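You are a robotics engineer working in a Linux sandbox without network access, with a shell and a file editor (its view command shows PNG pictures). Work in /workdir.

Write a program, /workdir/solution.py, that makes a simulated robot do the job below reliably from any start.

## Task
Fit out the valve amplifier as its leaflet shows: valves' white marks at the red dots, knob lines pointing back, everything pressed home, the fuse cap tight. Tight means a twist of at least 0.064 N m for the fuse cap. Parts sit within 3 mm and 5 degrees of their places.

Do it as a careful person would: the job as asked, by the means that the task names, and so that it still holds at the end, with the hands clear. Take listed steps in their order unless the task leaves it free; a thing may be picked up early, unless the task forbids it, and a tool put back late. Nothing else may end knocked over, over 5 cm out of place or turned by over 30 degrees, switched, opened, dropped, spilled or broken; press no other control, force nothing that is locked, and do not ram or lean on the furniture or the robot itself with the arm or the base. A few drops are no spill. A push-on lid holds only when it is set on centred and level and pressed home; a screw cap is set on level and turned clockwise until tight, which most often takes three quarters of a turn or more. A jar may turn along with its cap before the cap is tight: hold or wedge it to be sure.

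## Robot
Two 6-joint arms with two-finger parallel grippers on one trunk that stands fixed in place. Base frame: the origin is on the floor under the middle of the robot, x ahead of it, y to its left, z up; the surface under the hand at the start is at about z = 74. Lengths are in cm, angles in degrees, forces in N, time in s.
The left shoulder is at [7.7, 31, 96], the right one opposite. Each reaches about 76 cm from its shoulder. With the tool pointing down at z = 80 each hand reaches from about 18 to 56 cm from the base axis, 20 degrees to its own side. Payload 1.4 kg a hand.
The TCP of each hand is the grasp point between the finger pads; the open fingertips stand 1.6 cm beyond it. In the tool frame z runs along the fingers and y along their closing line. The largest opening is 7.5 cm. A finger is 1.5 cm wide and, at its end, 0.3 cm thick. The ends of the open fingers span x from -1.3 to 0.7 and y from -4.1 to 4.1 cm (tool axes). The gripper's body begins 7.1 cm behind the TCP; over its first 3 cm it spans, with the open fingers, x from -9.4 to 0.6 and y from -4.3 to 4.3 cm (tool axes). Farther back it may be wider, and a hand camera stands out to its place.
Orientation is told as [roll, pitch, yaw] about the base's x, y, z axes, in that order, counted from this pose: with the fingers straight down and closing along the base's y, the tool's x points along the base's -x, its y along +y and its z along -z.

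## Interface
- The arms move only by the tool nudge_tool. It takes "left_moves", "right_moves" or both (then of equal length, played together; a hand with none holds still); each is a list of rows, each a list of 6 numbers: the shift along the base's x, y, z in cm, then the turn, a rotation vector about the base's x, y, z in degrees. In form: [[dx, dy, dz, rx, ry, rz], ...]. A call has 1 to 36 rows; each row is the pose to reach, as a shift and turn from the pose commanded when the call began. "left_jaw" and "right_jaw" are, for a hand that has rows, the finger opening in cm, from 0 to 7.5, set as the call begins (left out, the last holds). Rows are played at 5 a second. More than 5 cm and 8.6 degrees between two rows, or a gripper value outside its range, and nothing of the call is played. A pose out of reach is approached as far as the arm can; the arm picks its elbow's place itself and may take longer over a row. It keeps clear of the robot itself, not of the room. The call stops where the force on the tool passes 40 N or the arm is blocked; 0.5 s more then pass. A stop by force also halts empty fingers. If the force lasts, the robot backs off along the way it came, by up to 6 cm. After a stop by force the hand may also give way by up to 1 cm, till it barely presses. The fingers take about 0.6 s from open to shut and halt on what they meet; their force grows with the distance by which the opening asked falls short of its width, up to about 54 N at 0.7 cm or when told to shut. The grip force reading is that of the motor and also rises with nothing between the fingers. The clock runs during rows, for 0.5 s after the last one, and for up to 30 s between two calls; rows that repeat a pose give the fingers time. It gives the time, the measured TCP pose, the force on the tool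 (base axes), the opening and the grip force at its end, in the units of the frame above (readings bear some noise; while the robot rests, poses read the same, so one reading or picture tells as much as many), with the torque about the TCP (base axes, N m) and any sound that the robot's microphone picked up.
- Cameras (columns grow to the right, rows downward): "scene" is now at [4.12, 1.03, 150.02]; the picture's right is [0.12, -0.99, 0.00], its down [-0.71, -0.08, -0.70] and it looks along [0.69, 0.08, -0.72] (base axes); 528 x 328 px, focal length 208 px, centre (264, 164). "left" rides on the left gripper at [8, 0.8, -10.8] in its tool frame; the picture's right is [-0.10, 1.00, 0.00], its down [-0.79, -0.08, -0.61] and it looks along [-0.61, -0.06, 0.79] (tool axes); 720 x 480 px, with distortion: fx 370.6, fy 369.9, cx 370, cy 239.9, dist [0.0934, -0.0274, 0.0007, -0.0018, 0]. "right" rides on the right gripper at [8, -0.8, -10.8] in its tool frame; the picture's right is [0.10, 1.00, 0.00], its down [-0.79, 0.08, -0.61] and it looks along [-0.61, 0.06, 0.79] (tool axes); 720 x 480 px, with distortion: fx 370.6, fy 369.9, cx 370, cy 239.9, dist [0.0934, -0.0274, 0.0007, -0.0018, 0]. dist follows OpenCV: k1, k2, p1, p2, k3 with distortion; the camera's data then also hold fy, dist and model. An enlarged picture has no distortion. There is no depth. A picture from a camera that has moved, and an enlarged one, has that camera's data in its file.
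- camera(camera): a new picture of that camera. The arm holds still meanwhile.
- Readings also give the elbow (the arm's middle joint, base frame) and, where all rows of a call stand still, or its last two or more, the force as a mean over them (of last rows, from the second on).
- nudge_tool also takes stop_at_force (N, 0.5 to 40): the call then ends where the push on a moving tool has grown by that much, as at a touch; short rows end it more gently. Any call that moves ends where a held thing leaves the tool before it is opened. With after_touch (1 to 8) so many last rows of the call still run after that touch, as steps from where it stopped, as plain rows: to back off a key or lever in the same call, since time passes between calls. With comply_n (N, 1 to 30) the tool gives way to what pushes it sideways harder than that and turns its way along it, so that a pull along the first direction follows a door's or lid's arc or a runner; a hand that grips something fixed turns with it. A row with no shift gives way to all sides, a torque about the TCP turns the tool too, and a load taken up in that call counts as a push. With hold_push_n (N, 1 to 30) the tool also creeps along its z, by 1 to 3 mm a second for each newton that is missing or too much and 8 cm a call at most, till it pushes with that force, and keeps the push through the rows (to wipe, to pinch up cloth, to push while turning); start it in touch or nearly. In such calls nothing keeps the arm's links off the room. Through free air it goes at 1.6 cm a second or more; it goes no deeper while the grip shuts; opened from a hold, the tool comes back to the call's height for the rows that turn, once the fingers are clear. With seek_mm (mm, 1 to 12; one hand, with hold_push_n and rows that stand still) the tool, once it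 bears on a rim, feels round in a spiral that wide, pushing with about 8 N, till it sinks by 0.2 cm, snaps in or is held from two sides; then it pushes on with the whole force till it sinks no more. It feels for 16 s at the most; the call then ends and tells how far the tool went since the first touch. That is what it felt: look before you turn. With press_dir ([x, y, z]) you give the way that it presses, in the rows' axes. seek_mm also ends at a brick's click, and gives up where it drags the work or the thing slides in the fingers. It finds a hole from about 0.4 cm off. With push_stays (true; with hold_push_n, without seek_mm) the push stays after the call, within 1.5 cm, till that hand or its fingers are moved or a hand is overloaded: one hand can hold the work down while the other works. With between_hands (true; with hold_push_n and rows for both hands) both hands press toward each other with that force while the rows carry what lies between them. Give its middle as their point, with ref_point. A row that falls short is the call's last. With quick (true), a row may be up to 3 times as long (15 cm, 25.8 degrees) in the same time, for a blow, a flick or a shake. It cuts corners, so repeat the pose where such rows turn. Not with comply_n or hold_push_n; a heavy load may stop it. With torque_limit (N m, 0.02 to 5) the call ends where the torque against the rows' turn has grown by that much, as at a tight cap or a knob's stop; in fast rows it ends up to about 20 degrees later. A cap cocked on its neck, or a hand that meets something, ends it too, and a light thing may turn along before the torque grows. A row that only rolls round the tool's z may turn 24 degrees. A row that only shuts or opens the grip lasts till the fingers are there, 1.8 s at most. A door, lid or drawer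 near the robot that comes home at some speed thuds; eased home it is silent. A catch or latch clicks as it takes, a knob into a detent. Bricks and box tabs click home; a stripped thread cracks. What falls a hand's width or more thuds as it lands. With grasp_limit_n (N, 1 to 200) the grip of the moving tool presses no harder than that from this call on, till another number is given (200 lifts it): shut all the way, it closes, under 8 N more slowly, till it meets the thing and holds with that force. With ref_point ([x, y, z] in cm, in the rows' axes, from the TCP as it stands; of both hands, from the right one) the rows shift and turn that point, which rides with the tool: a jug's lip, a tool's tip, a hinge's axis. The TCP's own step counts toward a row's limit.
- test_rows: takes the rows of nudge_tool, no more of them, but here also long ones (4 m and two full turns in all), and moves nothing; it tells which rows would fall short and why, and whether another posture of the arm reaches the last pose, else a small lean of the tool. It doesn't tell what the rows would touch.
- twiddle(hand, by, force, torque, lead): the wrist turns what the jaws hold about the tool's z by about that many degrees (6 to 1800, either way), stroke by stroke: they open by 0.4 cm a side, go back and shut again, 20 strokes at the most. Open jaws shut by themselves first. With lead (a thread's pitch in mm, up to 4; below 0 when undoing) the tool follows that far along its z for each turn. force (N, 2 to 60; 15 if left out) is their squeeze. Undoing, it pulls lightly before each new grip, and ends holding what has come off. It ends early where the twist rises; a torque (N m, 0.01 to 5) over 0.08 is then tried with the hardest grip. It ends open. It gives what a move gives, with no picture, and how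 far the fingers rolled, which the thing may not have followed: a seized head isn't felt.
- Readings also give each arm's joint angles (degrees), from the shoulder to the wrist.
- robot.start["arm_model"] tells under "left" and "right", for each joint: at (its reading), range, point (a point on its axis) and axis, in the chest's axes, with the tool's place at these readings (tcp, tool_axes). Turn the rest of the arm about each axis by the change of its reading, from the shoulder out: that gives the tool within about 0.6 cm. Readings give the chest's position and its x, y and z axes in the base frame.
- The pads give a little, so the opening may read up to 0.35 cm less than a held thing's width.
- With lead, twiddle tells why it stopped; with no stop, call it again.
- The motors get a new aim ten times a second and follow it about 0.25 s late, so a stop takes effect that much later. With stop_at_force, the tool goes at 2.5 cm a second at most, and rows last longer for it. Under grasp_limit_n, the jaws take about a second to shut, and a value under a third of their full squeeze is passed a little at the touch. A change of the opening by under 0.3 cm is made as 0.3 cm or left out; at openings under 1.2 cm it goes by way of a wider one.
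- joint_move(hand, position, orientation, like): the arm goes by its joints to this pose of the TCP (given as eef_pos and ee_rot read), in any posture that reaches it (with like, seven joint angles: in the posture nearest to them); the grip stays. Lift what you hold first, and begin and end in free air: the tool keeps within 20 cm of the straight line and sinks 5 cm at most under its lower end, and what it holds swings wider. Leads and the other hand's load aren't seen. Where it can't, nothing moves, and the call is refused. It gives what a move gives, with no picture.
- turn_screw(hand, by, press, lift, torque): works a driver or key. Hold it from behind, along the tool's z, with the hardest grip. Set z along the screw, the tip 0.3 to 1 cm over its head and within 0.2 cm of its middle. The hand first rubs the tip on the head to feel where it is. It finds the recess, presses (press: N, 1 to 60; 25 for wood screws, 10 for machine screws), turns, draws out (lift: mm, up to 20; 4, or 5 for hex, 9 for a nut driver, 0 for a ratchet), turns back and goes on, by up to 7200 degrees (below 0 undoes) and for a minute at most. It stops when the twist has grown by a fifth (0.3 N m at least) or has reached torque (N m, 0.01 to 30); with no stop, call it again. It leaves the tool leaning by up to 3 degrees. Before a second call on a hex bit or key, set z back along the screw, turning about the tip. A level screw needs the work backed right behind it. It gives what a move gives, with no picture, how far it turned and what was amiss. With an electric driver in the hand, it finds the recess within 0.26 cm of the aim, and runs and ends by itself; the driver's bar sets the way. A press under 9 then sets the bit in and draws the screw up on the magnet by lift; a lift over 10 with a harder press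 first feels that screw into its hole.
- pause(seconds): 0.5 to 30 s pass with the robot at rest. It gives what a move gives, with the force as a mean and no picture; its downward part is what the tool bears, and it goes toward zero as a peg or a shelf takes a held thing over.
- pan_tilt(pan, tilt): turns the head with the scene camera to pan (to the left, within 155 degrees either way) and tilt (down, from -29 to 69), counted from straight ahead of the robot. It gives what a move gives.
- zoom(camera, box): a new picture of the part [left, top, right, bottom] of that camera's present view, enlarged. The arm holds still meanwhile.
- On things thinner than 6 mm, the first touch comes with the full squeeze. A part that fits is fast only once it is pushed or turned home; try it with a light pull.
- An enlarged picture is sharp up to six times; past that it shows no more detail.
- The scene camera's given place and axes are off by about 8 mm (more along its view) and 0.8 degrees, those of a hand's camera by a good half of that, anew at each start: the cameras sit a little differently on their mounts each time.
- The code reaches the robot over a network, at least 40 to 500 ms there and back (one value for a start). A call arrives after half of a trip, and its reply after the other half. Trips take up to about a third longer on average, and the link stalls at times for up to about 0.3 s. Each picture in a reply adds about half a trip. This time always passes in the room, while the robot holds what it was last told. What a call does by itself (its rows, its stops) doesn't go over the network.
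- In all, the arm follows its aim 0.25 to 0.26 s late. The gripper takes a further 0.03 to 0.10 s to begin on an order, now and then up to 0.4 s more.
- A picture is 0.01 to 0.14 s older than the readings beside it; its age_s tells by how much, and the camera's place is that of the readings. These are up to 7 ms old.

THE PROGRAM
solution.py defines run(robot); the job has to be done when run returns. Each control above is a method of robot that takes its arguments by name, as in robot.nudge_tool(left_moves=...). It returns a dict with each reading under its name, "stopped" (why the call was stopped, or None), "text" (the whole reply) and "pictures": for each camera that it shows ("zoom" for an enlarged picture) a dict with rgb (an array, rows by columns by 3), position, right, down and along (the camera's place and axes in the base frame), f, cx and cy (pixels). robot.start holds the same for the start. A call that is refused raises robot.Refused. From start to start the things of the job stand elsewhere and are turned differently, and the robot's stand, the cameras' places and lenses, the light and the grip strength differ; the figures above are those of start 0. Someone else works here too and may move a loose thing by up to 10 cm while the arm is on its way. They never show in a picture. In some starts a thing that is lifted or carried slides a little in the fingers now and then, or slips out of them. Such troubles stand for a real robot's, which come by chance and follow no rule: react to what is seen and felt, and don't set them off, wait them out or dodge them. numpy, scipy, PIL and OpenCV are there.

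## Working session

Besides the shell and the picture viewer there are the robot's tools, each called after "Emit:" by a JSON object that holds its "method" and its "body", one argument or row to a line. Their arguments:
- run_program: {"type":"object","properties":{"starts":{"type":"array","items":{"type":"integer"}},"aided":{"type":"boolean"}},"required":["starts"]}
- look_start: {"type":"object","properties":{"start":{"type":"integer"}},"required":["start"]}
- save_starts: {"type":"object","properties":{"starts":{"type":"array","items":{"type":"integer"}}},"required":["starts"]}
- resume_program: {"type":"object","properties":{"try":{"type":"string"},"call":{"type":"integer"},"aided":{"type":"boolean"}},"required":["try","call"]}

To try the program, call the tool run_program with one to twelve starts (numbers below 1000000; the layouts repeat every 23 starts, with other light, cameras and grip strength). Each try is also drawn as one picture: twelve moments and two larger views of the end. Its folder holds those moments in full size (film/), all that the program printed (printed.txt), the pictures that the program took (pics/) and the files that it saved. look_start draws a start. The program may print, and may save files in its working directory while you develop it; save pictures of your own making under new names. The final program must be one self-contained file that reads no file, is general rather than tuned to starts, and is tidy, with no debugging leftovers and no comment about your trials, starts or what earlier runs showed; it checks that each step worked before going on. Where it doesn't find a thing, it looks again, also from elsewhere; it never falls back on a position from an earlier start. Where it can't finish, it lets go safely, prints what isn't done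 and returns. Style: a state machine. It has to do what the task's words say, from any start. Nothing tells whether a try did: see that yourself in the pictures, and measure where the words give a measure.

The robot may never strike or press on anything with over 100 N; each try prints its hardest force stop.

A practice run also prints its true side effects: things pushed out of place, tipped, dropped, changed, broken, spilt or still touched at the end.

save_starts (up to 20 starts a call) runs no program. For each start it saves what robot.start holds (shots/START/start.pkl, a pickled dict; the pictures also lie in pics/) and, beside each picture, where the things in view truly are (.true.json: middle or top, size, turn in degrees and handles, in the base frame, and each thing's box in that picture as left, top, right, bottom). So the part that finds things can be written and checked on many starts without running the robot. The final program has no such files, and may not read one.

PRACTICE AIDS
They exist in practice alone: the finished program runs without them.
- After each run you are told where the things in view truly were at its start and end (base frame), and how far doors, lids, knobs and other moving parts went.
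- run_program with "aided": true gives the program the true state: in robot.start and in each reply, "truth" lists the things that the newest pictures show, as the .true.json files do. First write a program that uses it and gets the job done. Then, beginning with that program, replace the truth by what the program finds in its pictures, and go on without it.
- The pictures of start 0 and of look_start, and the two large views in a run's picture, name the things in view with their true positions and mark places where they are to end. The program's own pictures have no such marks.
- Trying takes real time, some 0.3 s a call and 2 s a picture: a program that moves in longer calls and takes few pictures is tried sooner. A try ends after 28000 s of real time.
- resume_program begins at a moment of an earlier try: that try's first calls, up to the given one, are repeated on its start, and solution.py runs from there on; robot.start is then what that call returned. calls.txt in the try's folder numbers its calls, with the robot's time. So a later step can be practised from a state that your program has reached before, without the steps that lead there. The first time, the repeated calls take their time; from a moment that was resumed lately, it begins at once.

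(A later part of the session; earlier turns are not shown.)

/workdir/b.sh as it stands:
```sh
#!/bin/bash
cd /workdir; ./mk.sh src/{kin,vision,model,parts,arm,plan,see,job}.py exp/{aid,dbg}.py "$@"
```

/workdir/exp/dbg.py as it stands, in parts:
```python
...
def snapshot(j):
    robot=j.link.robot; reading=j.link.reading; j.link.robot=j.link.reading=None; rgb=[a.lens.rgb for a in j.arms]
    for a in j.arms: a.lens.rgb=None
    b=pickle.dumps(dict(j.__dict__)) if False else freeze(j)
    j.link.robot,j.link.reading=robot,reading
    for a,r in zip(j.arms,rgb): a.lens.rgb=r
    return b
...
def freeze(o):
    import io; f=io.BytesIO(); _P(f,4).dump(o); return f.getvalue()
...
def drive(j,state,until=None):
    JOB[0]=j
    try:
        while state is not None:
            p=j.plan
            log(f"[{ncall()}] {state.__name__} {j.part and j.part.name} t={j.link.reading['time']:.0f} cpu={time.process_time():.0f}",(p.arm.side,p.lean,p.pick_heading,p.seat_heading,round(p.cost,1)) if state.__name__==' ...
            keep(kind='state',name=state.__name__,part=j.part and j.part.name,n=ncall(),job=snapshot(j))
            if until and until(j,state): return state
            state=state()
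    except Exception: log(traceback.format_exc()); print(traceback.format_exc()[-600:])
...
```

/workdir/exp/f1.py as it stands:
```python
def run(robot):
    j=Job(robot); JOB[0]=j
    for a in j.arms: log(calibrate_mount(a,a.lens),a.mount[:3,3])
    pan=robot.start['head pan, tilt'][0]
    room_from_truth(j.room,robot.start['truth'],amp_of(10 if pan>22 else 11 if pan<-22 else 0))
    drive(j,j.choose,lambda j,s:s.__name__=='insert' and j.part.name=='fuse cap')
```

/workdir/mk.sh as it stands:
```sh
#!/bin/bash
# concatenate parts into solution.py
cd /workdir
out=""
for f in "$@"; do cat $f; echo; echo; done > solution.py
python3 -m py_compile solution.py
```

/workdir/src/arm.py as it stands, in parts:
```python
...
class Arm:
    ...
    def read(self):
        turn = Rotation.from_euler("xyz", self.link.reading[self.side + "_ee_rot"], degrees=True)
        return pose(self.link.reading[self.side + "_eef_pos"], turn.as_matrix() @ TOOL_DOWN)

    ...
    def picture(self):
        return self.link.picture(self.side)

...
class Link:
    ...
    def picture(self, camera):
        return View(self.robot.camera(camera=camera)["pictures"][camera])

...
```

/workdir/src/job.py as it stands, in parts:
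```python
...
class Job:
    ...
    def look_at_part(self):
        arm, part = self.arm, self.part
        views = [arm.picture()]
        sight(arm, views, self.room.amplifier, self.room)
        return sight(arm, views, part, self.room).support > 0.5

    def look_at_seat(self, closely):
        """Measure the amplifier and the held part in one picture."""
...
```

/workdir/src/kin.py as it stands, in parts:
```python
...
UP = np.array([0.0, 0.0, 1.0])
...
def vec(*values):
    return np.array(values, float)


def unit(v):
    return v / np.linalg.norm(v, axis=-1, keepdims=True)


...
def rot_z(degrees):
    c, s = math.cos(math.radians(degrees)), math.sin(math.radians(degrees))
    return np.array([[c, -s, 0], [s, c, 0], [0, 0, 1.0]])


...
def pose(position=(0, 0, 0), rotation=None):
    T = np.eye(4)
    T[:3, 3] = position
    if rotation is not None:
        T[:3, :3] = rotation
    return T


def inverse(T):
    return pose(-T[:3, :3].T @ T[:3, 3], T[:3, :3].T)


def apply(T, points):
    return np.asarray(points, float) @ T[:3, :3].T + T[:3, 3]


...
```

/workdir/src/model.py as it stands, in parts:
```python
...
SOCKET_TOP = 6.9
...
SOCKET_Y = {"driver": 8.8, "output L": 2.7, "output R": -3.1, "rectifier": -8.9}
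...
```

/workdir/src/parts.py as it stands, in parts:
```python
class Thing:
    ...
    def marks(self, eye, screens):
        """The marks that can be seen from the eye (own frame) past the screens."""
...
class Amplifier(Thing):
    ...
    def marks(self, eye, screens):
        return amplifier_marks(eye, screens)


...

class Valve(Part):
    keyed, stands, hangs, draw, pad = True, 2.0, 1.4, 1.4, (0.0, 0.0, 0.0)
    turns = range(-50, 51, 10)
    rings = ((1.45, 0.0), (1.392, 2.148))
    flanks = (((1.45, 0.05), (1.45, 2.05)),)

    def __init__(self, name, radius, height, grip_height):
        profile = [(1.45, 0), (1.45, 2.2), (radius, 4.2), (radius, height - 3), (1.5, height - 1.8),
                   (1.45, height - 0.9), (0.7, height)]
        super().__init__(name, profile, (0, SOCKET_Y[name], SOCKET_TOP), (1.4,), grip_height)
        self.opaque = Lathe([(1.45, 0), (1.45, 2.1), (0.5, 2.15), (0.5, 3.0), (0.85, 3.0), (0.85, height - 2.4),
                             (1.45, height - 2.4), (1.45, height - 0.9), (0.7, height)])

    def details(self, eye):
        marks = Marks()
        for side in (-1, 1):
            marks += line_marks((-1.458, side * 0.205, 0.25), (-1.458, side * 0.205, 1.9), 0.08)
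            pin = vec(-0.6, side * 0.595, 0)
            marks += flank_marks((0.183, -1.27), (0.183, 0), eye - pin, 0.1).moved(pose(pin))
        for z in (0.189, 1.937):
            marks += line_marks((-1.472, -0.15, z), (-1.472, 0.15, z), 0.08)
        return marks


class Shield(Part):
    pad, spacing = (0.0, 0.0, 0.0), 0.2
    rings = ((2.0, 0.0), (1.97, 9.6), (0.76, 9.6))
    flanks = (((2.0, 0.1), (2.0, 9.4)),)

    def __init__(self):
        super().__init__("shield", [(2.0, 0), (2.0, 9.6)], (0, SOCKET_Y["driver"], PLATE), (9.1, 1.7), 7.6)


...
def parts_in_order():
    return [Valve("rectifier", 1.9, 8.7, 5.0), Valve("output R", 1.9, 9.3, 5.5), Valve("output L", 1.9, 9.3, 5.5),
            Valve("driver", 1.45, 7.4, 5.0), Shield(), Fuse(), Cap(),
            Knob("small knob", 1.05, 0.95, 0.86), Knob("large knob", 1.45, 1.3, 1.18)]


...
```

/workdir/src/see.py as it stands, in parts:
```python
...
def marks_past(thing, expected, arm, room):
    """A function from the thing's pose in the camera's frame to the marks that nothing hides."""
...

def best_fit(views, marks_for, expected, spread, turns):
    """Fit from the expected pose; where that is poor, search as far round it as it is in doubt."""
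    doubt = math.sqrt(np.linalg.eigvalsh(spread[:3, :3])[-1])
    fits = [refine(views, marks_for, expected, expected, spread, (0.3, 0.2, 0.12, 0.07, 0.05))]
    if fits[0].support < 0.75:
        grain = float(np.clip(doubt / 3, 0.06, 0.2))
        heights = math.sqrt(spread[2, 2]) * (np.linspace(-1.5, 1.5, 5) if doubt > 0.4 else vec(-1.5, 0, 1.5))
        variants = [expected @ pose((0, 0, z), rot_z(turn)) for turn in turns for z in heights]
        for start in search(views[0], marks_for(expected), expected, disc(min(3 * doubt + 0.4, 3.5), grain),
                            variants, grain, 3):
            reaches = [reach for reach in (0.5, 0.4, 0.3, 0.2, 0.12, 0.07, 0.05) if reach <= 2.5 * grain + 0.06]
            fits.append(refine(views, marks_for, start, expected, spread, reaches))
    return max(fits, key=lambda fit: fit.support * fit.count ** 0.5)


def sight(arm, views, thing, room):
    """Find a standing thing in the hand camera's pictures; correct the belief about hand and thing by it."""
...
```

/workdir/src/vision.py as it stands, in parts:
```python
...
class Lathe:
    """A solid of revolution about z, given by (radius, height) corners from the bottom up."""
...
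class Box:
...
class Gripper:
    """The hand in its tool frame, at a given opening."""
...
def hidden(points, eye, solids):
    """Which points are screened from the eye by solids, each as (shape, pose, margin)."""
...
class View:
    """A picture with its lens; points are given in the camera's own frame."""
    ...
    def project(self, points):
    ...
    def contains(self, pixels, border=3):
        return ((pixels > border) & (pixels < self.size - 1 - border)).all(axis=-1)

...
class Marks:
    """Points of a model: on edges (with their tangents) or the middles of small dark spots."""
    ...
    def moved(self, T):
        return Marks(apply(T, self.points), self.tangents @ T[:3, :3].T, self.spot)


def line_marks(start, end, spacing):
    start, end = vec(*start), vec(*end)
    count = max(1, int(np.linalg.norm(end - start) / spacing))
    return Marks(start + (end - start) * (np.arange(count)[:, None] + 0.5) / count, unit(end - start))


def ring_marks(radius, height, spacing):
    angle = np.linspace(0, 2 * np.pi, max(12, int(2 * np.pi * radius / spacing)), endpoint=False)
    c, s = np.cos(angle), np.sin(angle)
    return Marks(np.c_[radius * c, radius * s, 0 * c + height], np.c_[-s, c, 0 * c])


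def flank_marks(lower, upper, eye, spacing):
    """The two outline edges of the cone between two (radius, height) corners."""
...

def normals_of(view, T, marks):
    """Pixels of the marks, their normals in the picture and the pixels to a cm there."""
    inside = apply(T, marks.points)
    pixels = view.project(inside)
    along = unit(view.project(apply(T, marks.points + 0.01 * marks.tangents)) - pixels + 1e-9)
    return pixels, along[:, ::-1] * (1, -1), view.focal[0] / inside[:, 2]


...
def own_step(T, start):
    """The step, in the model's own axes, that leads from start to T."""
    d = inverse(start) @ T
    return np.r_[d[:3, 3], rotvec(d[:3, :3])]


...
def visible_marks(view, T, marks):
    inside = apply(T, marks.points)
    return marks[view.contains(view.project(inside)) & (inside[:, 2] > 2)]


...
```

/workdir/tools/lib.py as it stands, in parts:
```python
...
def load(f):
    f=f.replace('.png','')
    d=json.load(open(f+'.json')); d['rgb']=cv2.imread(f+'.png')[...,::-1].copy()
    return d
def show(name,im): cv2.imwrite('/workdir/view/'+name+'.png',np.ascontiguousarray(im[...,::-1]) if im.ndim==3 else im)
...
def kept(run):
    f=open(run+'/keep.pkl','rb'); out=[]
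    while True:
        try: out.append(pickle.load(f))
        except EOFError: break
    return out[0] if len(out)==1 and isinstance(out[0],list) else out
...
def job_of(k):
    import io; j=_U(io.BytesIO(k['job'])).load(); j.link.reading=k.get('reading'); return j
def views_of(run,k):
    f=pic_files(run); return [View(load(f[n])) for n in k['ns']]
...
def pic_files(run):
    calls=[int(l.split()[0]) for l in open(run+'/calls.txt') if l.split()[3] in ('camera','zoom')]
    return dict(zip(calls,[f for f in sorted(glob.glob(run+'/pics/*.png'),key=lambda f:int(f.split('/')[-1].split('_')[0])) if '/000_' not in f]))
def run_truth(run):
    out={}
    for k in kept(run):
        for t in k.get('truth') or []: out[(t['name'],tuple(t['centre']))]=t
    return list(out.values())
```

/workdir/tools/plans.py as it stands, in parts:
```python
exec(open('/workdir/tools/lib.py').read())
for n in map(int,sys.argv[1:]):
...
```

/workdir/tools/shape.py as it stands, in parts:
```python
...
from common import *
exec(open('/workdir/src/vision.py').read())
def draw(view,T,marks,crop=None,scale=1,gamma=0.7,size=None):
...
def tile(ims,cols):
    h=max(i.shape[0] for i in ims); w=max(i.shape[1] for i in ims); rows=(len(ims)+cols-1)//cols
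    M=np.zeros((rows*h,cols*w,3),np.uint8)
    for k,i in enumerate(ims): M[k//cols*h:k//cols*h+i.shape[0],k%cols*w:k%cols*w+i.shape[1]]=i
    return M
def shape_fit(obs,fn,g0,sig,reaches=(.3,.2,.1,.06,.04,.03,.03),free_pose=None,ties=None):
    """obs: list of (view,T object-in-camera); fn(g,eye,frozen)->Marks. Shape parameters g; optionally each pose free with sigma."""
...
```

Emit:
{"method": "run_program", "body": {
  "starts": [0],
  "aided": true
}}

```text
start 0: the program ran to its end; ended at 14 s after 6 calls; force stops 0; side effects: none; picture: runs/014_start0/film.png
truly, at the start (base frame, cm): small driver valve middle [44.7, -25.1, 79.0], turned -37.0 degrees; black output valve middle [43.7, -18.0, 79.9], turned -52.0 degrees; black output valve middle [51.8, -24.2, 79.9], turned -122.0 degrees; red rectifier valve middle [50.8, -17.0, 79.6], turned -102.0 degrees; valve shield middle [62.6, 26.3, 78.8], turned -112.0 degrees; fuse cap middle [41.5, 24.3, 75.1], turned -111.0 degrees; large knob middle [36.9, 15.9, 74.9], turned -51.0 degrees; small knob middle [57.2, -35.2, 74.9], turned -96.0 degrees; black key middle [48.2, 34.0, 75.3], turned -89.0 degrees; white high c key middle [50.7, 44.4, 74.8], turned -91.0 degrees; white d key middle [50.7, 49.8, 74.8], turned -92.0 degrees; white f key middle [50.7, 39.0, 74.8], turned -91.0 degrees; white a key middle [50.7, 55.2, 74.8], turned -92.0 degrees; black key middle [60.0, 34.0, 75.3], turned -88.0 degrees; fuse block middle [54.7, 24.8, 74.8], turned -90.0 degrees; valve block middle [47.8, -21.1, 75.0], turned -82.0 degrees
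truly, at the end (base frame, cm): small driver valve middle [44.7, -25.1, 79.0], turned -37.0 degrees; black output valve middle [43.7, -18.0, 79.9], turned -52.0 degrees; black output valve middle [51.8, -24.2, 79.9], turned -122.0 degrees; red rectifier valve middle [50.8, -17.0, 79.6], turned -102.0 degrees; valve shield middle [62.6, 26.3, 78.8], turned -112.0 degrees; fuse cap middle [41.5, 24.3, 75.1], turned -111.0 degrees; large knob middle [36.9, 15.9, 74.9], turned -51.0 degrees; small knob middle [57.2, -35.2, 74.9], turned -96.0 degrees; valve block middle [47.8, -21.1, 75.0], turned -82.0 degrees; valve amplifier middle [54.0, 2.0, 79.7], turned -90.0 degrees; black key middle [48.2, 34.0, 75.3], turned -89.0 degrees; white high c key middle [50.7, 44.4, 74.8], turned -91.0 degrees; white d key middle [50.7, 49.8, 74.8], turned -92.0 degrees; white f key middle [50.7, 39.0, 74.8], turned -91.0 degrees; white a key middle [50.7, 55.2, 74.8], turned -92.0 degrees; black key middle [60.0, 34.0, 75.3], turned -88.0 degrees
Traceback (most recent call last):
  File "solution.py", line 1449, in drive
    state=state()
  File "solution.py", line 1278, in approach
    raise Trouble("the part is not where it was")
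<run_path>.Trouble: the part is not where it was
```

```bash
cd /workdir; cat runs/014_start0/log.txt | cut -c1-220; cat > tools/fit.py <<'E'
exec(open('/workdir/tools/lib.py').read())
# usage: fit.py run n... : draws the kept fits whose last picture is call n
run=glob.glob('runs/'+sys.argv[1]+'*')[0]; ims=[]; want=[int(a) for a in sys.argv[2:] if a.isdigit()]; names=[a for a in sys.argv[2:] if not a.isdigit()]
for k in kept(run):
    if 'ns' in k and (k['ns'][-1] in want or not want) and (not names or any(n in k['name'] for n in names)) and k['count']>0:
        j=job_of(k); arm=j.arms[k['side']=='right']; thing=[t for t in [j.room.amplifier]+j.room.parts+j.room.blocks if t.name==k['name']][0]
        v=views_of(run,k)[-1]; m=marks_past(thing,k['T'],arm,j.room)(k['T'])
        im=draw(v,k['T'],visible_marks(v,k['T'],m),crop=45,size=(440,360)); cv2.putText(im,'%d %s %.2f'%(k['ns'][-1],k['name'],k['support']),(3,12),0,.45,(255,255,0),1); ims.append(im)
show('a',tile(ims[:16],min(len(ims),3 if len(ims)<10 else 4)))
E
python3 tools/fit.py 014; ls runs/014_start0/pics
```

```text
True [  7.38   0.61 -10.83]
True [  8.01  -0.59 -11.04]
[0] choose None t=0 cpu=1 
[0] approach rectifier t=0 cpu=1 
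   #1 nudge19 t=6 p=[40.35 -1.75 97.51] tr=[ 0.4   0.66 -0.35 -0.18  0.31  0.4 ] Fz=-2 Mz=0.04 o=7.49/0.1 T(50.8, -17.0, 79.6)/-12/0 
  #2 sight amplifier 0.97/373 dtool=[-0.28 -0.21 -0.18  0.51  0.93 -2.72]   1.5s
   #3 nudge5 t=10 p=[46.87  0.97 88.4 ] tr=[-0.08  0.93 -0.43 -0.14  0.51 -0.11] Fz=-1 Mz=0.02 o=7.49/0.2 T(50.8, -17.0, 79.6)/-12/0 
  #4 sight amplifier 0.93/339 dtool=[-0.18  0.18 -0.04  0.02  0.16  0.25]   0.2s
   #5 nudge8 t=14 p=[ 45.53 -17.58  89.31] tr=[-0.27 -0.55 -0.3   0.13 -0.08 -0.29] Fz=-1 Mz=0.02 o=5.18/0.0 T(50.8, -17.0, 79.6)/-12/0 
  #6 sight amplifier 0.94/277 dtool=[-0.01  0.07  0.05  0.1  -0.07  0.04]   0.2s
  #6 sight rectifier 0.00/0 dtool=[ 0. -0. -0. -0.  0. -0.] at=[ 50.8 -17.   76. ] -12 d=[0. 0. 0. 0.] T(50.8, -17.0, 79.6)/-12/0  0.1s
Traceback (most recent call last):
  File "solution.py", line 1449, in drive
    state=state()
  File "solution.py", line 1278, in approach
    raise Trouble("the part is not where it was")
<run_path>.Trouble: the part is not where it was

000_left.json
000_left.png
000_right.json
000_right.png
000_scene.json
000_scene.png
003_right.json
003_right.png
005_right.json
005_right.png
008_right.json
008_right.png
```

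View /workdir/view/a.png

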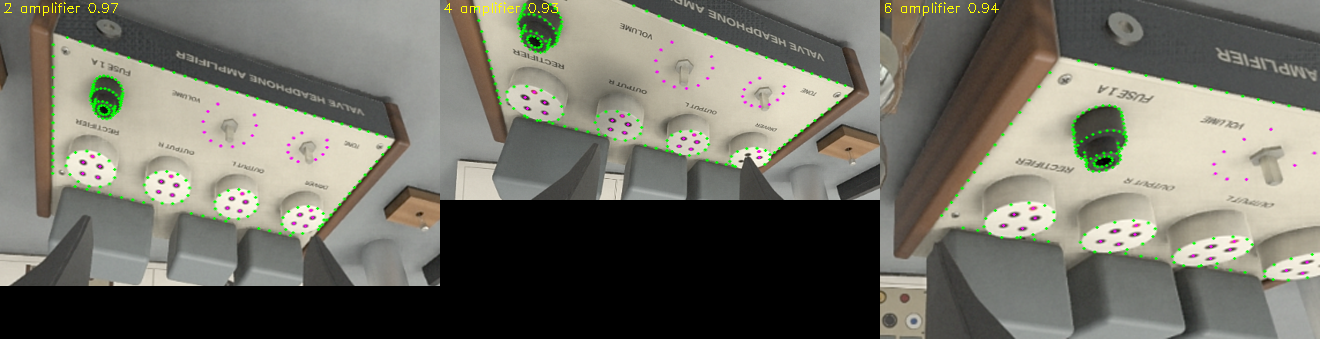

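View /workdir/runs/014_start0/pics/008_right.png

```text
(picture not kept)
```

```bash
cd /workdir; cat > tools/glass.py <<'E'
exec(open('/workdir/tools/lib.py').read())
# silhouettes of valves: ortho "billboard" through the axis, facing the eye, from pictures with known camera
obs={}
for run in ('013_start2','013_start10','013_start21','013_start31'):
    run='runs/'+run; K=kept(run); F=pic_files(run); tr=run_truth(run)
    for k in K:
        if k['kind']!='sight': continue
        v=View(load(F[k['n']])); cam=k['tool']@k['mount']
        for t in tr:
            if 'valve' in t['name'] and t['name'] not in('valve block','valve shield','valve amplifier'):
                P=pose((*t['centre'][:2],76),rot_z(t['yaw']+90)); T=inverse(cam)@P
                px=v.project(apply(T,[(0,0,0),(0,0,9)]))
                if v.contains(px,15).all() and T[2,3]>0 and np.linalg.norm(T[:3,3])<42 and not hidden(vec(0,0,8)[None],inverse(T)[:3,3],[(Gripper(7.5),inverse(k['mount']@T),.5)])[0]:
                    obs.setdefault(t['name'],[]).append((v,T))
ims=[]
for name,L in obs.items():
    print(name,len(L))
    for v,T in sorted(L,key=lambda o:np.linalg.norm(o[1][:3,3]))[:5]:
        m=Marks([(0,0,z) for z in (0,9)],(1,0,0)); ims.append(draw(v,T,m,crop=45,size=(270,330)))
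show('a',tile(ims,5)); pickle.dump({n:[(v.rgb.astype(np.uint8),v.focal,v.centre,v.dist,T) for v,T in L] for n,L in obs.items()},open('/tmp/gl.pkl','wb'))
E
python3 tools/glass.py
```

```text
small driver valve 5
black output valve 7
red rectifier valve 4
```

View /workdir/view/a.png

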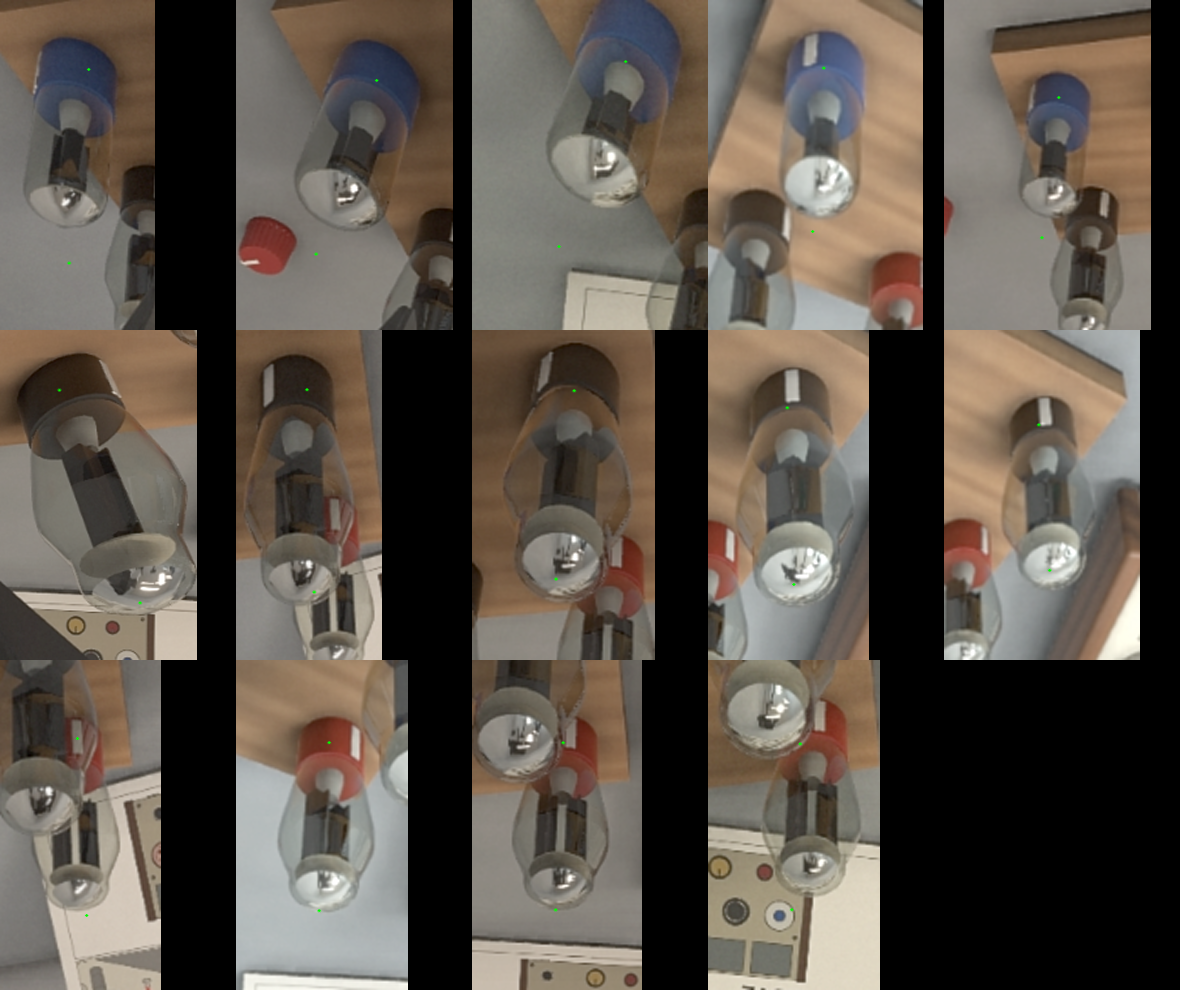

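```bash
cd /workdir; python3 - <<'E'
s=open('src/vision.py').read()
s=s.replace('''def normals_of(''','''def dome_marks(radius, base, top, eye):
    """The outline of a dome, half an ellipsoid, that rises from the height base to top."""
    size, centre = vec(radius, radius, top - base), vec(0, 0, base)
    toward = (eye - centre) / size
    far = toward @ toward
    side = unit(np.cross(UP, toward))
    up, angle = unit(np.cross(toward, side)), np.linspace(0.1, np.pi - 0.1, 24)[:, None]
    points = toward / far + math.sqrt(max(1 - 1 / far, 0)) * (np.cos(angle) * side + np.sin(angle) * up)
    return Marks(centre + size * points, unit(size * (np.cos(angle) * up - np.sin(angle) * side)))


def normals_of(''')
open('src/vision.py','w').write(s)
E
cat > tools/glass2.py <<'E'
exec(open('/workdir/tools/lib.py').read())
D=pickle.load(open('/tmp/gl.pkl','rb')); ims=[]
def mkview(rgb,f,c,d):
    v=View.__new__(View); v.rgb=rgb.astype(np.float32); v.size=vec(rgb.shape[1],rgb.shape[0]); v.focal,v.centre,v.dist=f,c,d; return v
def fl(a,b,eye,n=10):
    f=flank_marks(a,b,eye,1e9); m=Marks(); L=np.hypot(a[0]-b[0],a[1]-b[1])
    for p,t in zip(f.points,f.tangents): m+=Marks(p+t*L*np.linspace(-.42,.42,n)[:,None],t)
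    return m
def ring(r,z): return ring_marks(1.0,0,.15).moved(np.diag([r,r,1,1])).moved(pose((0,0,z)))
for name,part,g0 in (('small driver valve',parts_in_order()[3],[1.45,7.4,6.2,1.3,6.3]),('black output valve',parts_in_order()[1],[1.4,9.3,8.0,1.3,7.3,1.75,3.9,2.0,5.3,1.45,7.0]),('red rectifier valve',parts_in_order()[0],[1.35,8.7,7.5,1.25,6.8,1.7,3.7,1.9,5.0,1.4,6.6])):
    obs=[(mkview(*o[:4]),o[4]) for o in sorted(D[name],key=lambda o:np.linalg.norm(o[4][:3,3]))[:5]]
    part.rings,part.flanks=Valve.rings,Valve.flanks
    obs2=[]
    for v,T in obs:
        mf=lambda T:part.marks(inverse(T)[:3,3],[(Box((-9,-9,-2),(9,9,0)),np.eye(4),-.06)])
        f=best_fit([v],mf,T,np.diag(vec(.5,.5,.3,1,1,3)**2),(0,)); print(name,round(f.support,2),own_step(f.T,T))
        if f.support>.6: obs2.append((v,f.T))
    def fn(g,eye,T,k):
        base=ring(1.45,0)+ring(1.392,2.148)+fl((1.45,.05),(1.45,2.05),eye)
        m=dome_marks(g[0],g[2],g[1],eye)+ring(g[3],g[4])
        if len(g)==5: m+=fl((g[0],2.4),(g[0],g[2]),eye,20)
        else: m+=fl((1.35,2.3),(g[5],g[6]),eye)+fl((g[5],g[6]),(g[7],g[8]),eye)+fl((g[7],g[8]),(g[9],g[10]),eye)
        vis=np.r_[~hidden(base.points,eye,[(part.opaque,np.eye(4),-.04)]),np.ones(len(m),bool)]
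        vis[len(base)+24:len(base)+24+41]&=(m.points[24:65,:2]@unit(eye[:2])>-.3)
        return base+m,vis
    g,s,Ts,st=shape_fit(obs2,fn,g0,[.15,.05,.3,.15,.4,.15,.01,.15,.3,.15,.01][:len(g0)],reaches=(.3,.25,.2,.15,.1,.08,.06,.05,.05),free_pose=(.3,.3,.2,.7,.7,.01))
    print(name,g,s,st)
    for (v,_),T in zip(obs2,Ts):
        m,vis=fn(g,inverse(T)[:3,3],T,0); ims.append(draw(v,T,m[vis],crop=15,size=(270,420)))
show('a',tile(ims,5))
E
python3 tools/glass2.py
```

```text
small driver valve 0.91 [-0.18 -0.69 -0.52 -0.88 -0.07  3.22]
small driver valve 0.81 [ 0.15 -0.02  0.    0.77 -1.08 -1.72]
small driver valve 0.81 [ 0.16  0.64 -0.21  0.2  -0.47 -1.26]
small driver valve 0.82 [ 0.04  0.06  0.19 -0.23  0.6  -1.22]
small driver valve 0.89 [ 0.03  0.11  0.15 -1.29 -0.36 -2.4 ]
small driver valve [1.4  7.4  6.09 1.31 6.37] [0.   0.03 0.06 0.01 0.03] [0.74, 0.67, 0.65, 0.69, 0.74]
black output valve 0.82 [-0.1  -0.13  0.21  2.13  0.27 -0.67]
black output valve 0.85 [-0.4  -0.23  0.23  1.43  1.09 -1.15]
black output valve 0.77 [-0.04  0.17  0.21  0.48  0.22 -1.38]
black output valve 0.83 [-0.12  0.06  0.29 -0.01  0.26 -1.32]
black output valve 0.86 [-0.01  0.09  0.22 -0.08  0.14 -0.52]
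black output valve [1.36 9.28 8.01 1.31 7.34 1.72 3.9  1.88 5.54 1.43 7.  ] [0.02 0.02 0.07 0.01 0.02 0.01 0.01 0.01 0.04 0.02 0.01] [0.72, 0.72, 0.65, 0.68, 0.63]
red rectifier valve 0.6 [-0.06 -0.37  0.15  0.29 -0.07 -0.72]
red rectifier valve 0.74 [ 0.    0.19 -0.11  1.35 -0.59  0.29]
red rectifier valve 0.68 [ 0.16  0.09 -0.07 -0.17  0.14 -0.68]
red rectifier valve 0.73 [-0.83  0.36 -0.07 -0.93  0.31 -1.32]
red rectifier valve [1.36 8.67 7.54 1.14 6.8  1.68 3.7  1.88 5.1  1.56 6.6 ] [0.03 0.04 0.13 0.02 0.04 0.01 0.01 0.01 0.07 0.02 0.01] [0.67, 0.71, 0.67]
```

View /workdir/view/a.png

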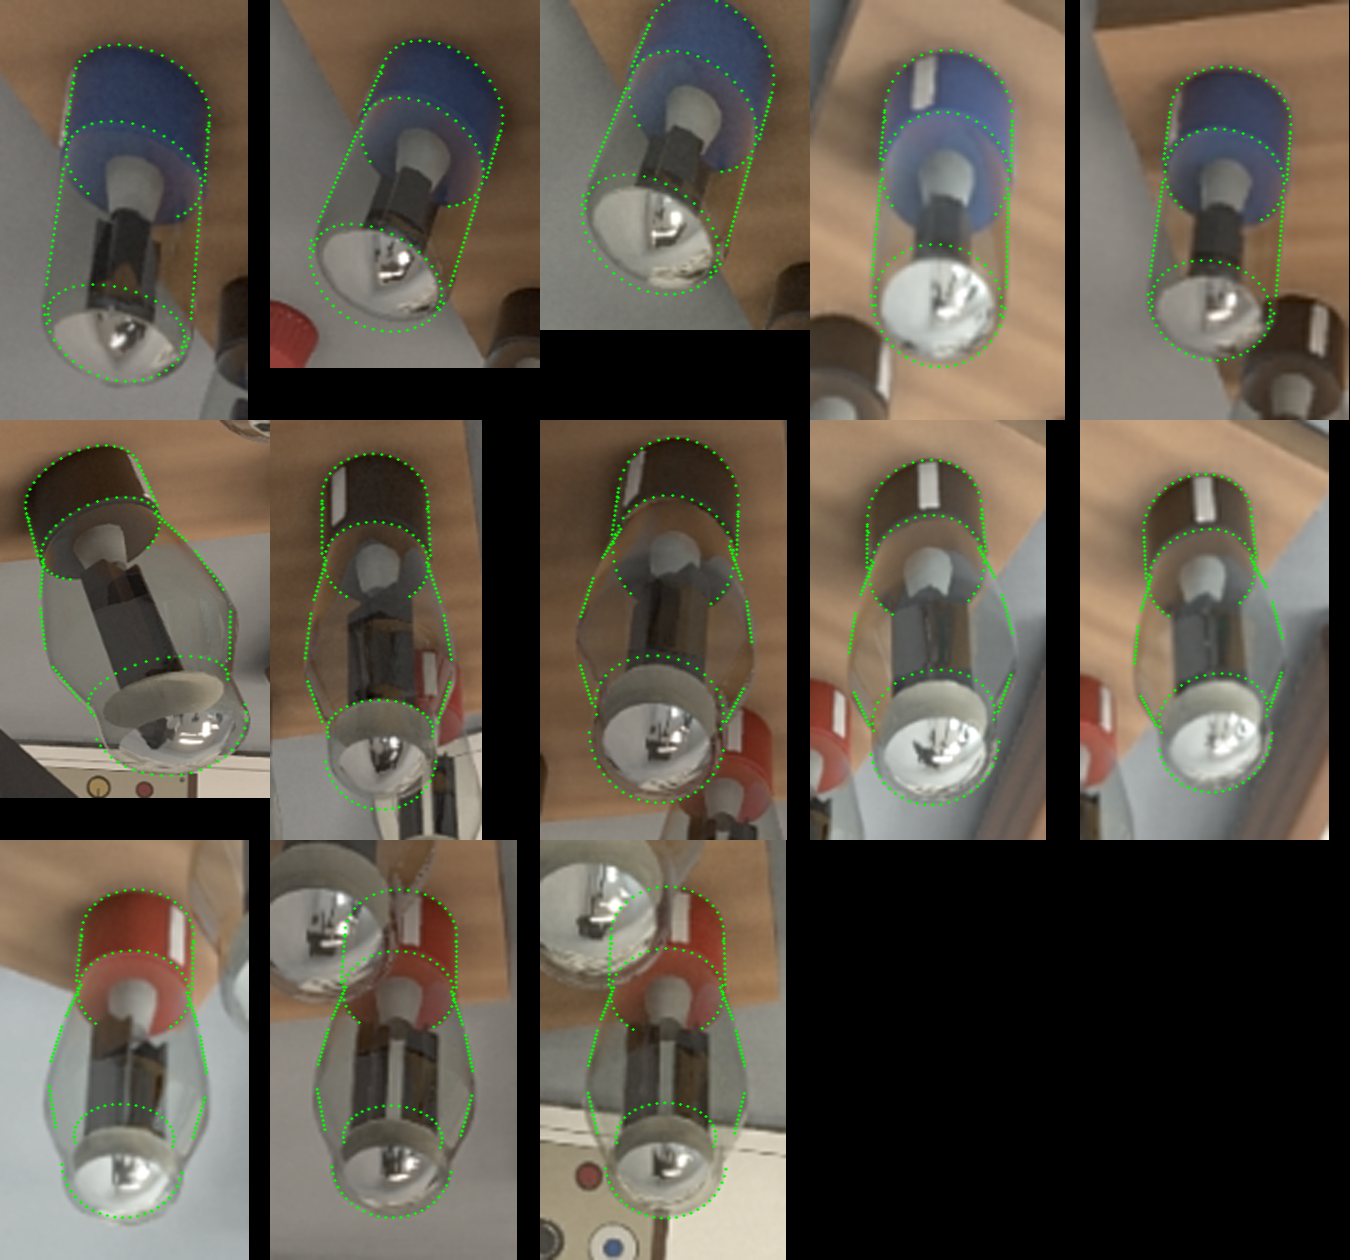

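```bash
cd /workdir; python3 - <<'E'
s=open('tools/glass2.py').read()
s=s.replace("[1.45,7.4,6.2,1.3,6.3]","[1.4,7.4,6.1,1.2,6.65]").replace("[1.4,9.3,8.0,1.3,7.3,1.75,3.9,2.0,5.3,1.45,7.0]","[1.36,9.3,8.0,1.18,7.6,1.75,3.9,1.92,5.6,1.38,7.4]").replace("[1.35,8.7,7.5,1.25,6.8,1.7,3.7,1.9,5.0,1.4,6.6]","[1.36,8.7,7.45,1.18,7.1,1.72,3.7,1.92,5.3,1.38,6.95]")
s=s.replace("reaches=(.3,.25,.2,.15,.1,.08,.06,.05,.05)","reaches=(.15,.12,.1,.08,.06,.05,.05)").replace("size=(270,420)","size=(240,300)")
open('tools/glass2.py','w').write(s)
E
python3 tools/glass2.py | grep -v "valve 0"
```

```text
small driver valve [1.4  7.39 6.01 1.17 6.61] [0.   0.03 0.06 0.01 0.03] [0.69, 0.63, 0.63, 0.79, 0.85]
black output valve [1.34 9.3  8.06 1.15 7.5  1.76 3.9  1.88 5.81 1.35 7.4 ] [0.02 0.03 0.09 0.01 0.02 0.01 0.01 0.01 0.04 0.02 0.01] [0.58, 0.62, 0.63, 0.8, 0.78]
red rectifier valve [1.37 8.67 7.53 1.14 7.15 1.7  3.7  1.92 5.34 1.36 6.95] [0.03 0.04 0.13 0.01 0.04 0.01 0.01 0.01 0.05 0.03 0.01] [0.68, 0.77, 0.74]
```

View /workdir/view/a.png

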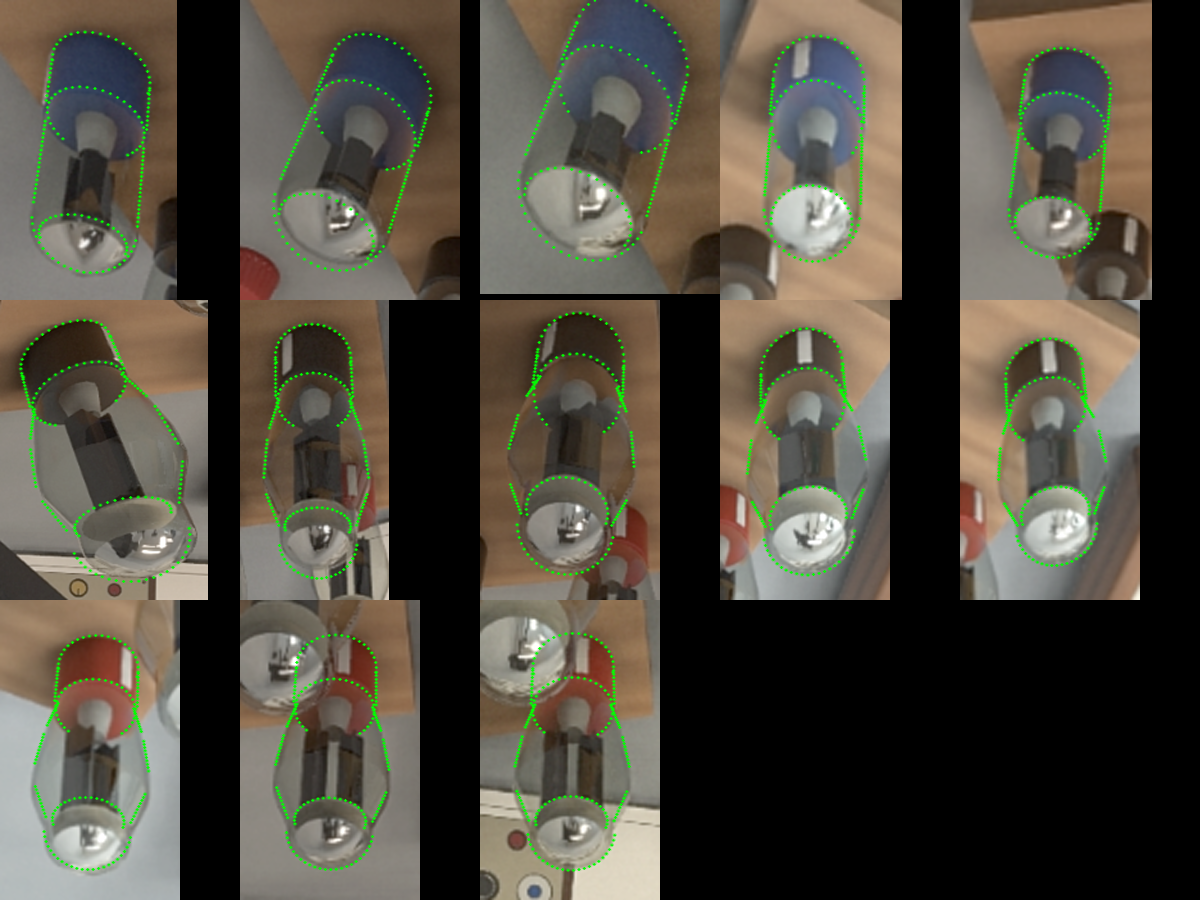

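```bash
cd /workdir; python3 - <<'E'
s=open('src/parts.py').read()
old=s[s.index('class Valve'):s.index('class Shield')]
new='''class Valve(Part):
    keyed, stands, hangs, draw, pad = True, 2.0, 1.4, 1.4, (0.0, 0.0, 0.0)
    turns = range(-50, 51, 10)

    def __init__(self, name, height, disc, bulbous):
        self.glass = [(1.4, 2.3), (1.4, height - 1.35)]
        if bulbous:
            self.glass = [(1.35, 2.3), (1.74, 0.425 * height), (1.9, 0.617 * height), (1.36, 0.797 * height),
                          (1.36, height - 1.22)]
        profile = [(1.45, 0), (1.45, 2.15), *self.glass, (1.1, height - 0.45), (0.5, height)]
        super().__init__(name, profile, (0, SOCKET_Y[name], SOCKET_TOP), (1.4,), 0.59 * height if bulbous else 5.0)
        self.opaque = Lathe([(1.45, 0), (1.45, 2.1), (0.5, 2.15), (0.5, 3.0), (0.85, 3.0), (0.85, disc), (1.15, disc),
                             (1.15, height - 0.75), (0.5, height - 0.15)])
        self.rings = ((1.45, 0.0), (1.392, 2.148), (1.16, disc))
        self.flanks = (((1.45, 0.05), (1.45, 2.05)), *zip(self.glass, self.glass[1:]))

    def details(self, eye):
        marks = dome_marks(*self.glass[-1], self.body.top, eye)
        for side in (-1, 1):
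            marks += line_marks((-1.458, side * 0.205, 0.25), (-1.458, side * 0.205, 1.9), 0.08)
            pin = vec(-0.6, side * 0.595, 0)
            marks += flank_marks((0.183, -1.27), (0.183, 0), eye - pin, 0.1).moved(pose(pin))
        for z in (0.189, 1.937):
            marks += line_marks((-1.472, -0.15, z), (-1.472, 0.15, z), 0.08)
        return marks


'''
s=s.replace(old,new)
s=s.replace('''[Valve("rectifier", 1.9, 8.7, 5.0), Valve("output R", 1.9, 9.3, 5.5), Valve("output L", 1.9, 9.3, 5.5),
            Valve("driver", 1.45, 7.4, 5.0),''','''[Valve("rectifier", 8.7, 7.15, True), Valve("output R", 9.3, 7.5, True), Valve("output L", 9.3, 7.5, True),
            Valve("driver", 7.4, 6.61, False),''')
open('src/parts.py','w').write(s)
E
./b.sh exp/f1.py
```

```text
(no output)
```

Emit:
{"method": "run_program", "body": {
  "starts": [0],
  "aided": true
}}

```text
start 0: the program ran to its end; ended at 25 s after 13 calls; force stops 0; side effects: none; picture: runs/015_start0/film.png
truly, at the start (base frame, cm): small driver valve middle [44.7, -25.1, 79.0], turned -37.0 degrees; black output valve middle [43.7, -18.0, 79.9], turned -52.0 degrees; black output valve middle [51.8, -24.2, 79.9], turned -122.0 degrees; red rectifier valve middle [50.8, -17.0, 79.6], turned -102.0 degrees; valve shield middle [62.6, 26.3, 78.8], turned -112.0 degrees; fuse cap middle [41.5, 24.3, 75.1], turned -111.0 degrees; large knob middle [36.9, 15.9, 74.9], turned -51.0 degrees; small knob middle [57.2, -35.2, 74.9], turned -96.0 degrees; black key middle [48.2, 34.0, 75.3], turned -89.0 degrees; white high c key middle [50.7, 44.4, 74.8], turned -91.0 degrees; white d key middle [50.7, 49.8, 74.8], turned -92.0 degrees; white f key middle [50.7,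 39.0, 74.8], turned -91.0 degrees; white a key middle [50.7, 55.2, 74.8], turned -92.0 degrees; black key middle [60.0, 34.0, 75.3], turned -88.0 degrees; fuse block middle [54.7, 24.8, 74.8], turned -90.0 degrees; valve block middle [47.8, -21.1, 75.0], turned -82.0 degrees
truly, at the end (base frame, cm): small driver valve middle [44.7, -25.1, 79.0], turned -37.0 degrees; black output valve middle [43.7, -18.0, 79.9], turned -52.0 degrees; black output valve middle [51.8, -24.2, 79.9], turned -122.0 degrees; red rectifier valve middle [50.8, -17.0, 79.6], turned -102.0 degrees; valve shield middle [62.6, 26.3, 78.8], turned -112.0 degrees; fuse cap middle [41.5, 24.3, 75.1], turned -111.0 degrees; large knob middle [36.9, 15.9, 74.9], turned -51.0 degrees; small knob middle [57.2, -35.2, 74.9], turned -96.0 degrees; valve block middle [47.8, -21.1, 75.0], turned -82.0 degrees; valve amplifier middle [54.0, 2.0, 79.7], turned -90.0 degrees; black key middle [48.2, 34.0, 75.3], turned -89.0 degrees; white high c key middle [50.7, 44.4, 74.8], turned -91.0 degrees; white d key middle [50.7, 49.8, 74.8], turned -92.0 degrees; white f key middle [50.7, 39.0, 74.8], turned -91.0 degrees; white a key middle [50.7, 55.2, 74.8], turned -92.0 degrees; amplifier leaflet middle [82.8, 3.6, 87.3], turned -77.0 degrees
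Traceback (most recent call last):
  File "solution.py", line 1463, in drive
    state=state()
  File "solution.py", line 1301, in reach
    raise Trouble("the part is not where it was")
<run_path>.Trouble: the part is not where it was
```

```bash
cd /workdir; tail -n +8 runs/015_start0/log.txt | cut -c1-220; python3 tools/fit.py 015 rectifier
```

```text
  #4 sight amplifier 0.92/340 dtool=[-0.17  0.19 -0.03  0.11  0.23  0.24]   0.2s
   #5 nudge8 t=13 p=[ 45.54 -17.59  89.29] tr=[-0.37 -0.52 -0.39  0.12 -0.34 -0.27] Fz=-1 Mz=0.0 o=5.18/0.0 T(50.8, -17.0, 79.6)/-12/0 
  #6 sight amplifier 0.95/273 dtool=[-0.02  0.1   0.05  0.08  0.01 -0.  ]   0.2s
  #6 sight rectifier 0.74/124 dtool=[-0.   -0.   -0.01 -0.    0.01  0.  ] at=[ 50.89 -16.88  76.  ] -12 d=[0.09 0.12 0.   0.  ] T(50.8, -17.0, 79.6)/-12/0  1.7s
[6] reach rectifier t=13 cpu=6 ('right', 30, 20, 20, np.float64(0.8))
   #7 nudge7 t=18 p=[ 48.42 -17.21  84.47] tr=[-0.31  0.62 -0.53 -0.64 -0.31 -0.24] Fz=-1 Mz=-0.03 o=5.18/0.2 T(50.8, -17.0, 79.6)/-12/0 
   #8 nudge1 t=19 p=[ 48.98 -17.17  84.67] tr=[-0.12  0.53 -0.46 -0.22  0.38 -0.  ] Fz=0 Mz=0.0 o=5.18/0.0 T(50.8, -17.0, 79.6)/-12/0 
  #9 sight amplifier 0.90/194 dtool=[ 0.02  0.02  0.06  0.13 -0.04  0.05]   0.2s
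  #9 sight rectifier 0.77/108 dtool=[-0.01  0.01 -0.02  0.02  0.03  0.01] at=[ 50.9  -16.9   76.01] -12 d=[ 0.01 -0.02  0.    0.04] T(50.8, -17.0, 79.6)/-12/0  0.2s
   #10 nudge6 t=22 p=[ 50.55 -17.    80.85] tr=[-0.25  0.77 -0.77 -0.33 -0.41 -0.23] Fz=1 Mz=0.0 o=5.18/0.1 T(50.8, -17.0, 79.6)/-12/0 
   #11 nudge1 t=23 p=[ 51.07 -16.76  81.05] tr=[-0.27  0.4  -0.06 -0.64 -0.25 -0.19] Fz=-0 Mz=0.04 o=5.18/0.1 T(50.8, -17.0, 79.6)/-12/0 
   #12 nudge1 t=24 p=[ 50.96 -16.95  81.01] tr=[-0.04  0.39 -0.17  0.39  0.49 -0.02] Fz=-1 Mz=-0.04 o=5.18/0.0 T(50.8, -17.0, 79.6)/-12/0 
  #13 sight amplifier 0.77/145 dtool=[ 0.05 -0.   -0.01 -0.06 -0.05 -0.05]   0.1s
  #13 sight rectifier 0.31/231 dtool=[-0. -0. -0. -0.  0. -0.] at=[ 50.91 -16.9   76.01] -12 d=[0. 0. 0. 0.] T(50.8, -17.0, 79.6)/-12/0  0.7s
Traceback (most recent call last):
  File "solution.py", line 1463, in drive
    state=state()
  File "solution.py", line 1301, in reach
    raise Trouble("the part is not where it was")
<run_path>.Trouble: the part is not where it was
```

View /workdir/view/a.png

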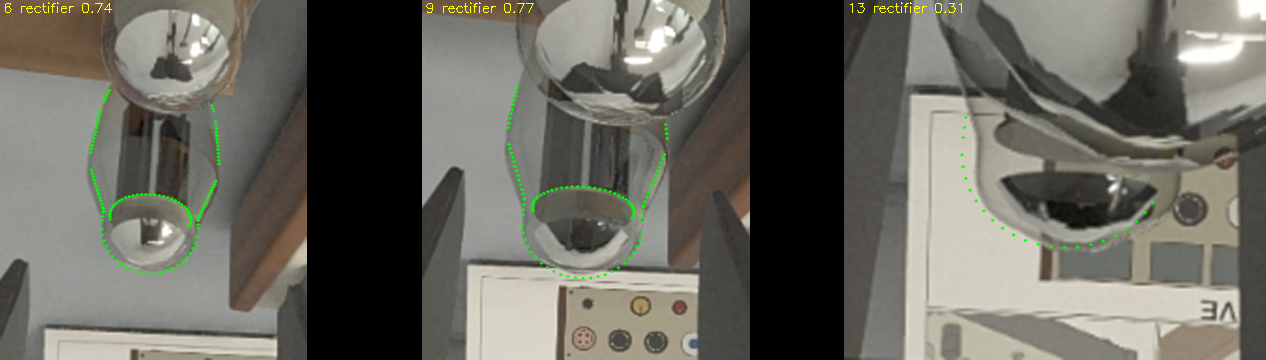

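```bash
cd /workdir; python3 - <<'E'
s=open('src/see.py').read()
s=s.replace('''def best_fit(''','''def in_sight(arm, thing, room):
    """The share of a standing thing's marks that the hand camera should see from where it is."""
    T = inverse(arm.tool @ arm.mount) @ thing.place
    marks = visible_marks(arm.lens, T, marks_past(thing, T, arm, room)(T))
    return len(marks) / len(thing.marks(inverse(T)[:3, 3], []))


def best_fit(''')
open('src/see.py','w').write(s)
s=open('src/job.py').read()
s=s.replace('''        views = [arm.picture()]
        sight(arm, views, self.room.amplifier, self.room)
        return sight(arm, views, part, self.room).support > 0.5
''','''        views = [arm.picture()]
        if in_sight(arm, self.room.amplifier, self.room) > 0.15:
            sight(arm, views, self.room.amplifier, self.room)
        return in_sight(arm, part, self.room) < 0.3 or sight(arm, views, part, self.room).support > 0.5
''')
open('src/job.py','w').write(s)
s=open('exp/dbg.py').read()
s=s.replace("""    b=pickle.dumps(dict(j.__dict__)) if False else freeze(j)""","    b=freeze(j)")
s=s.replace("round(p.cost,1))","round(float(p.cost),1))")
open('exp/dbg.py','w').write(s)
E
./b.sh exp/f1.py
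```

```text
(no output)
```

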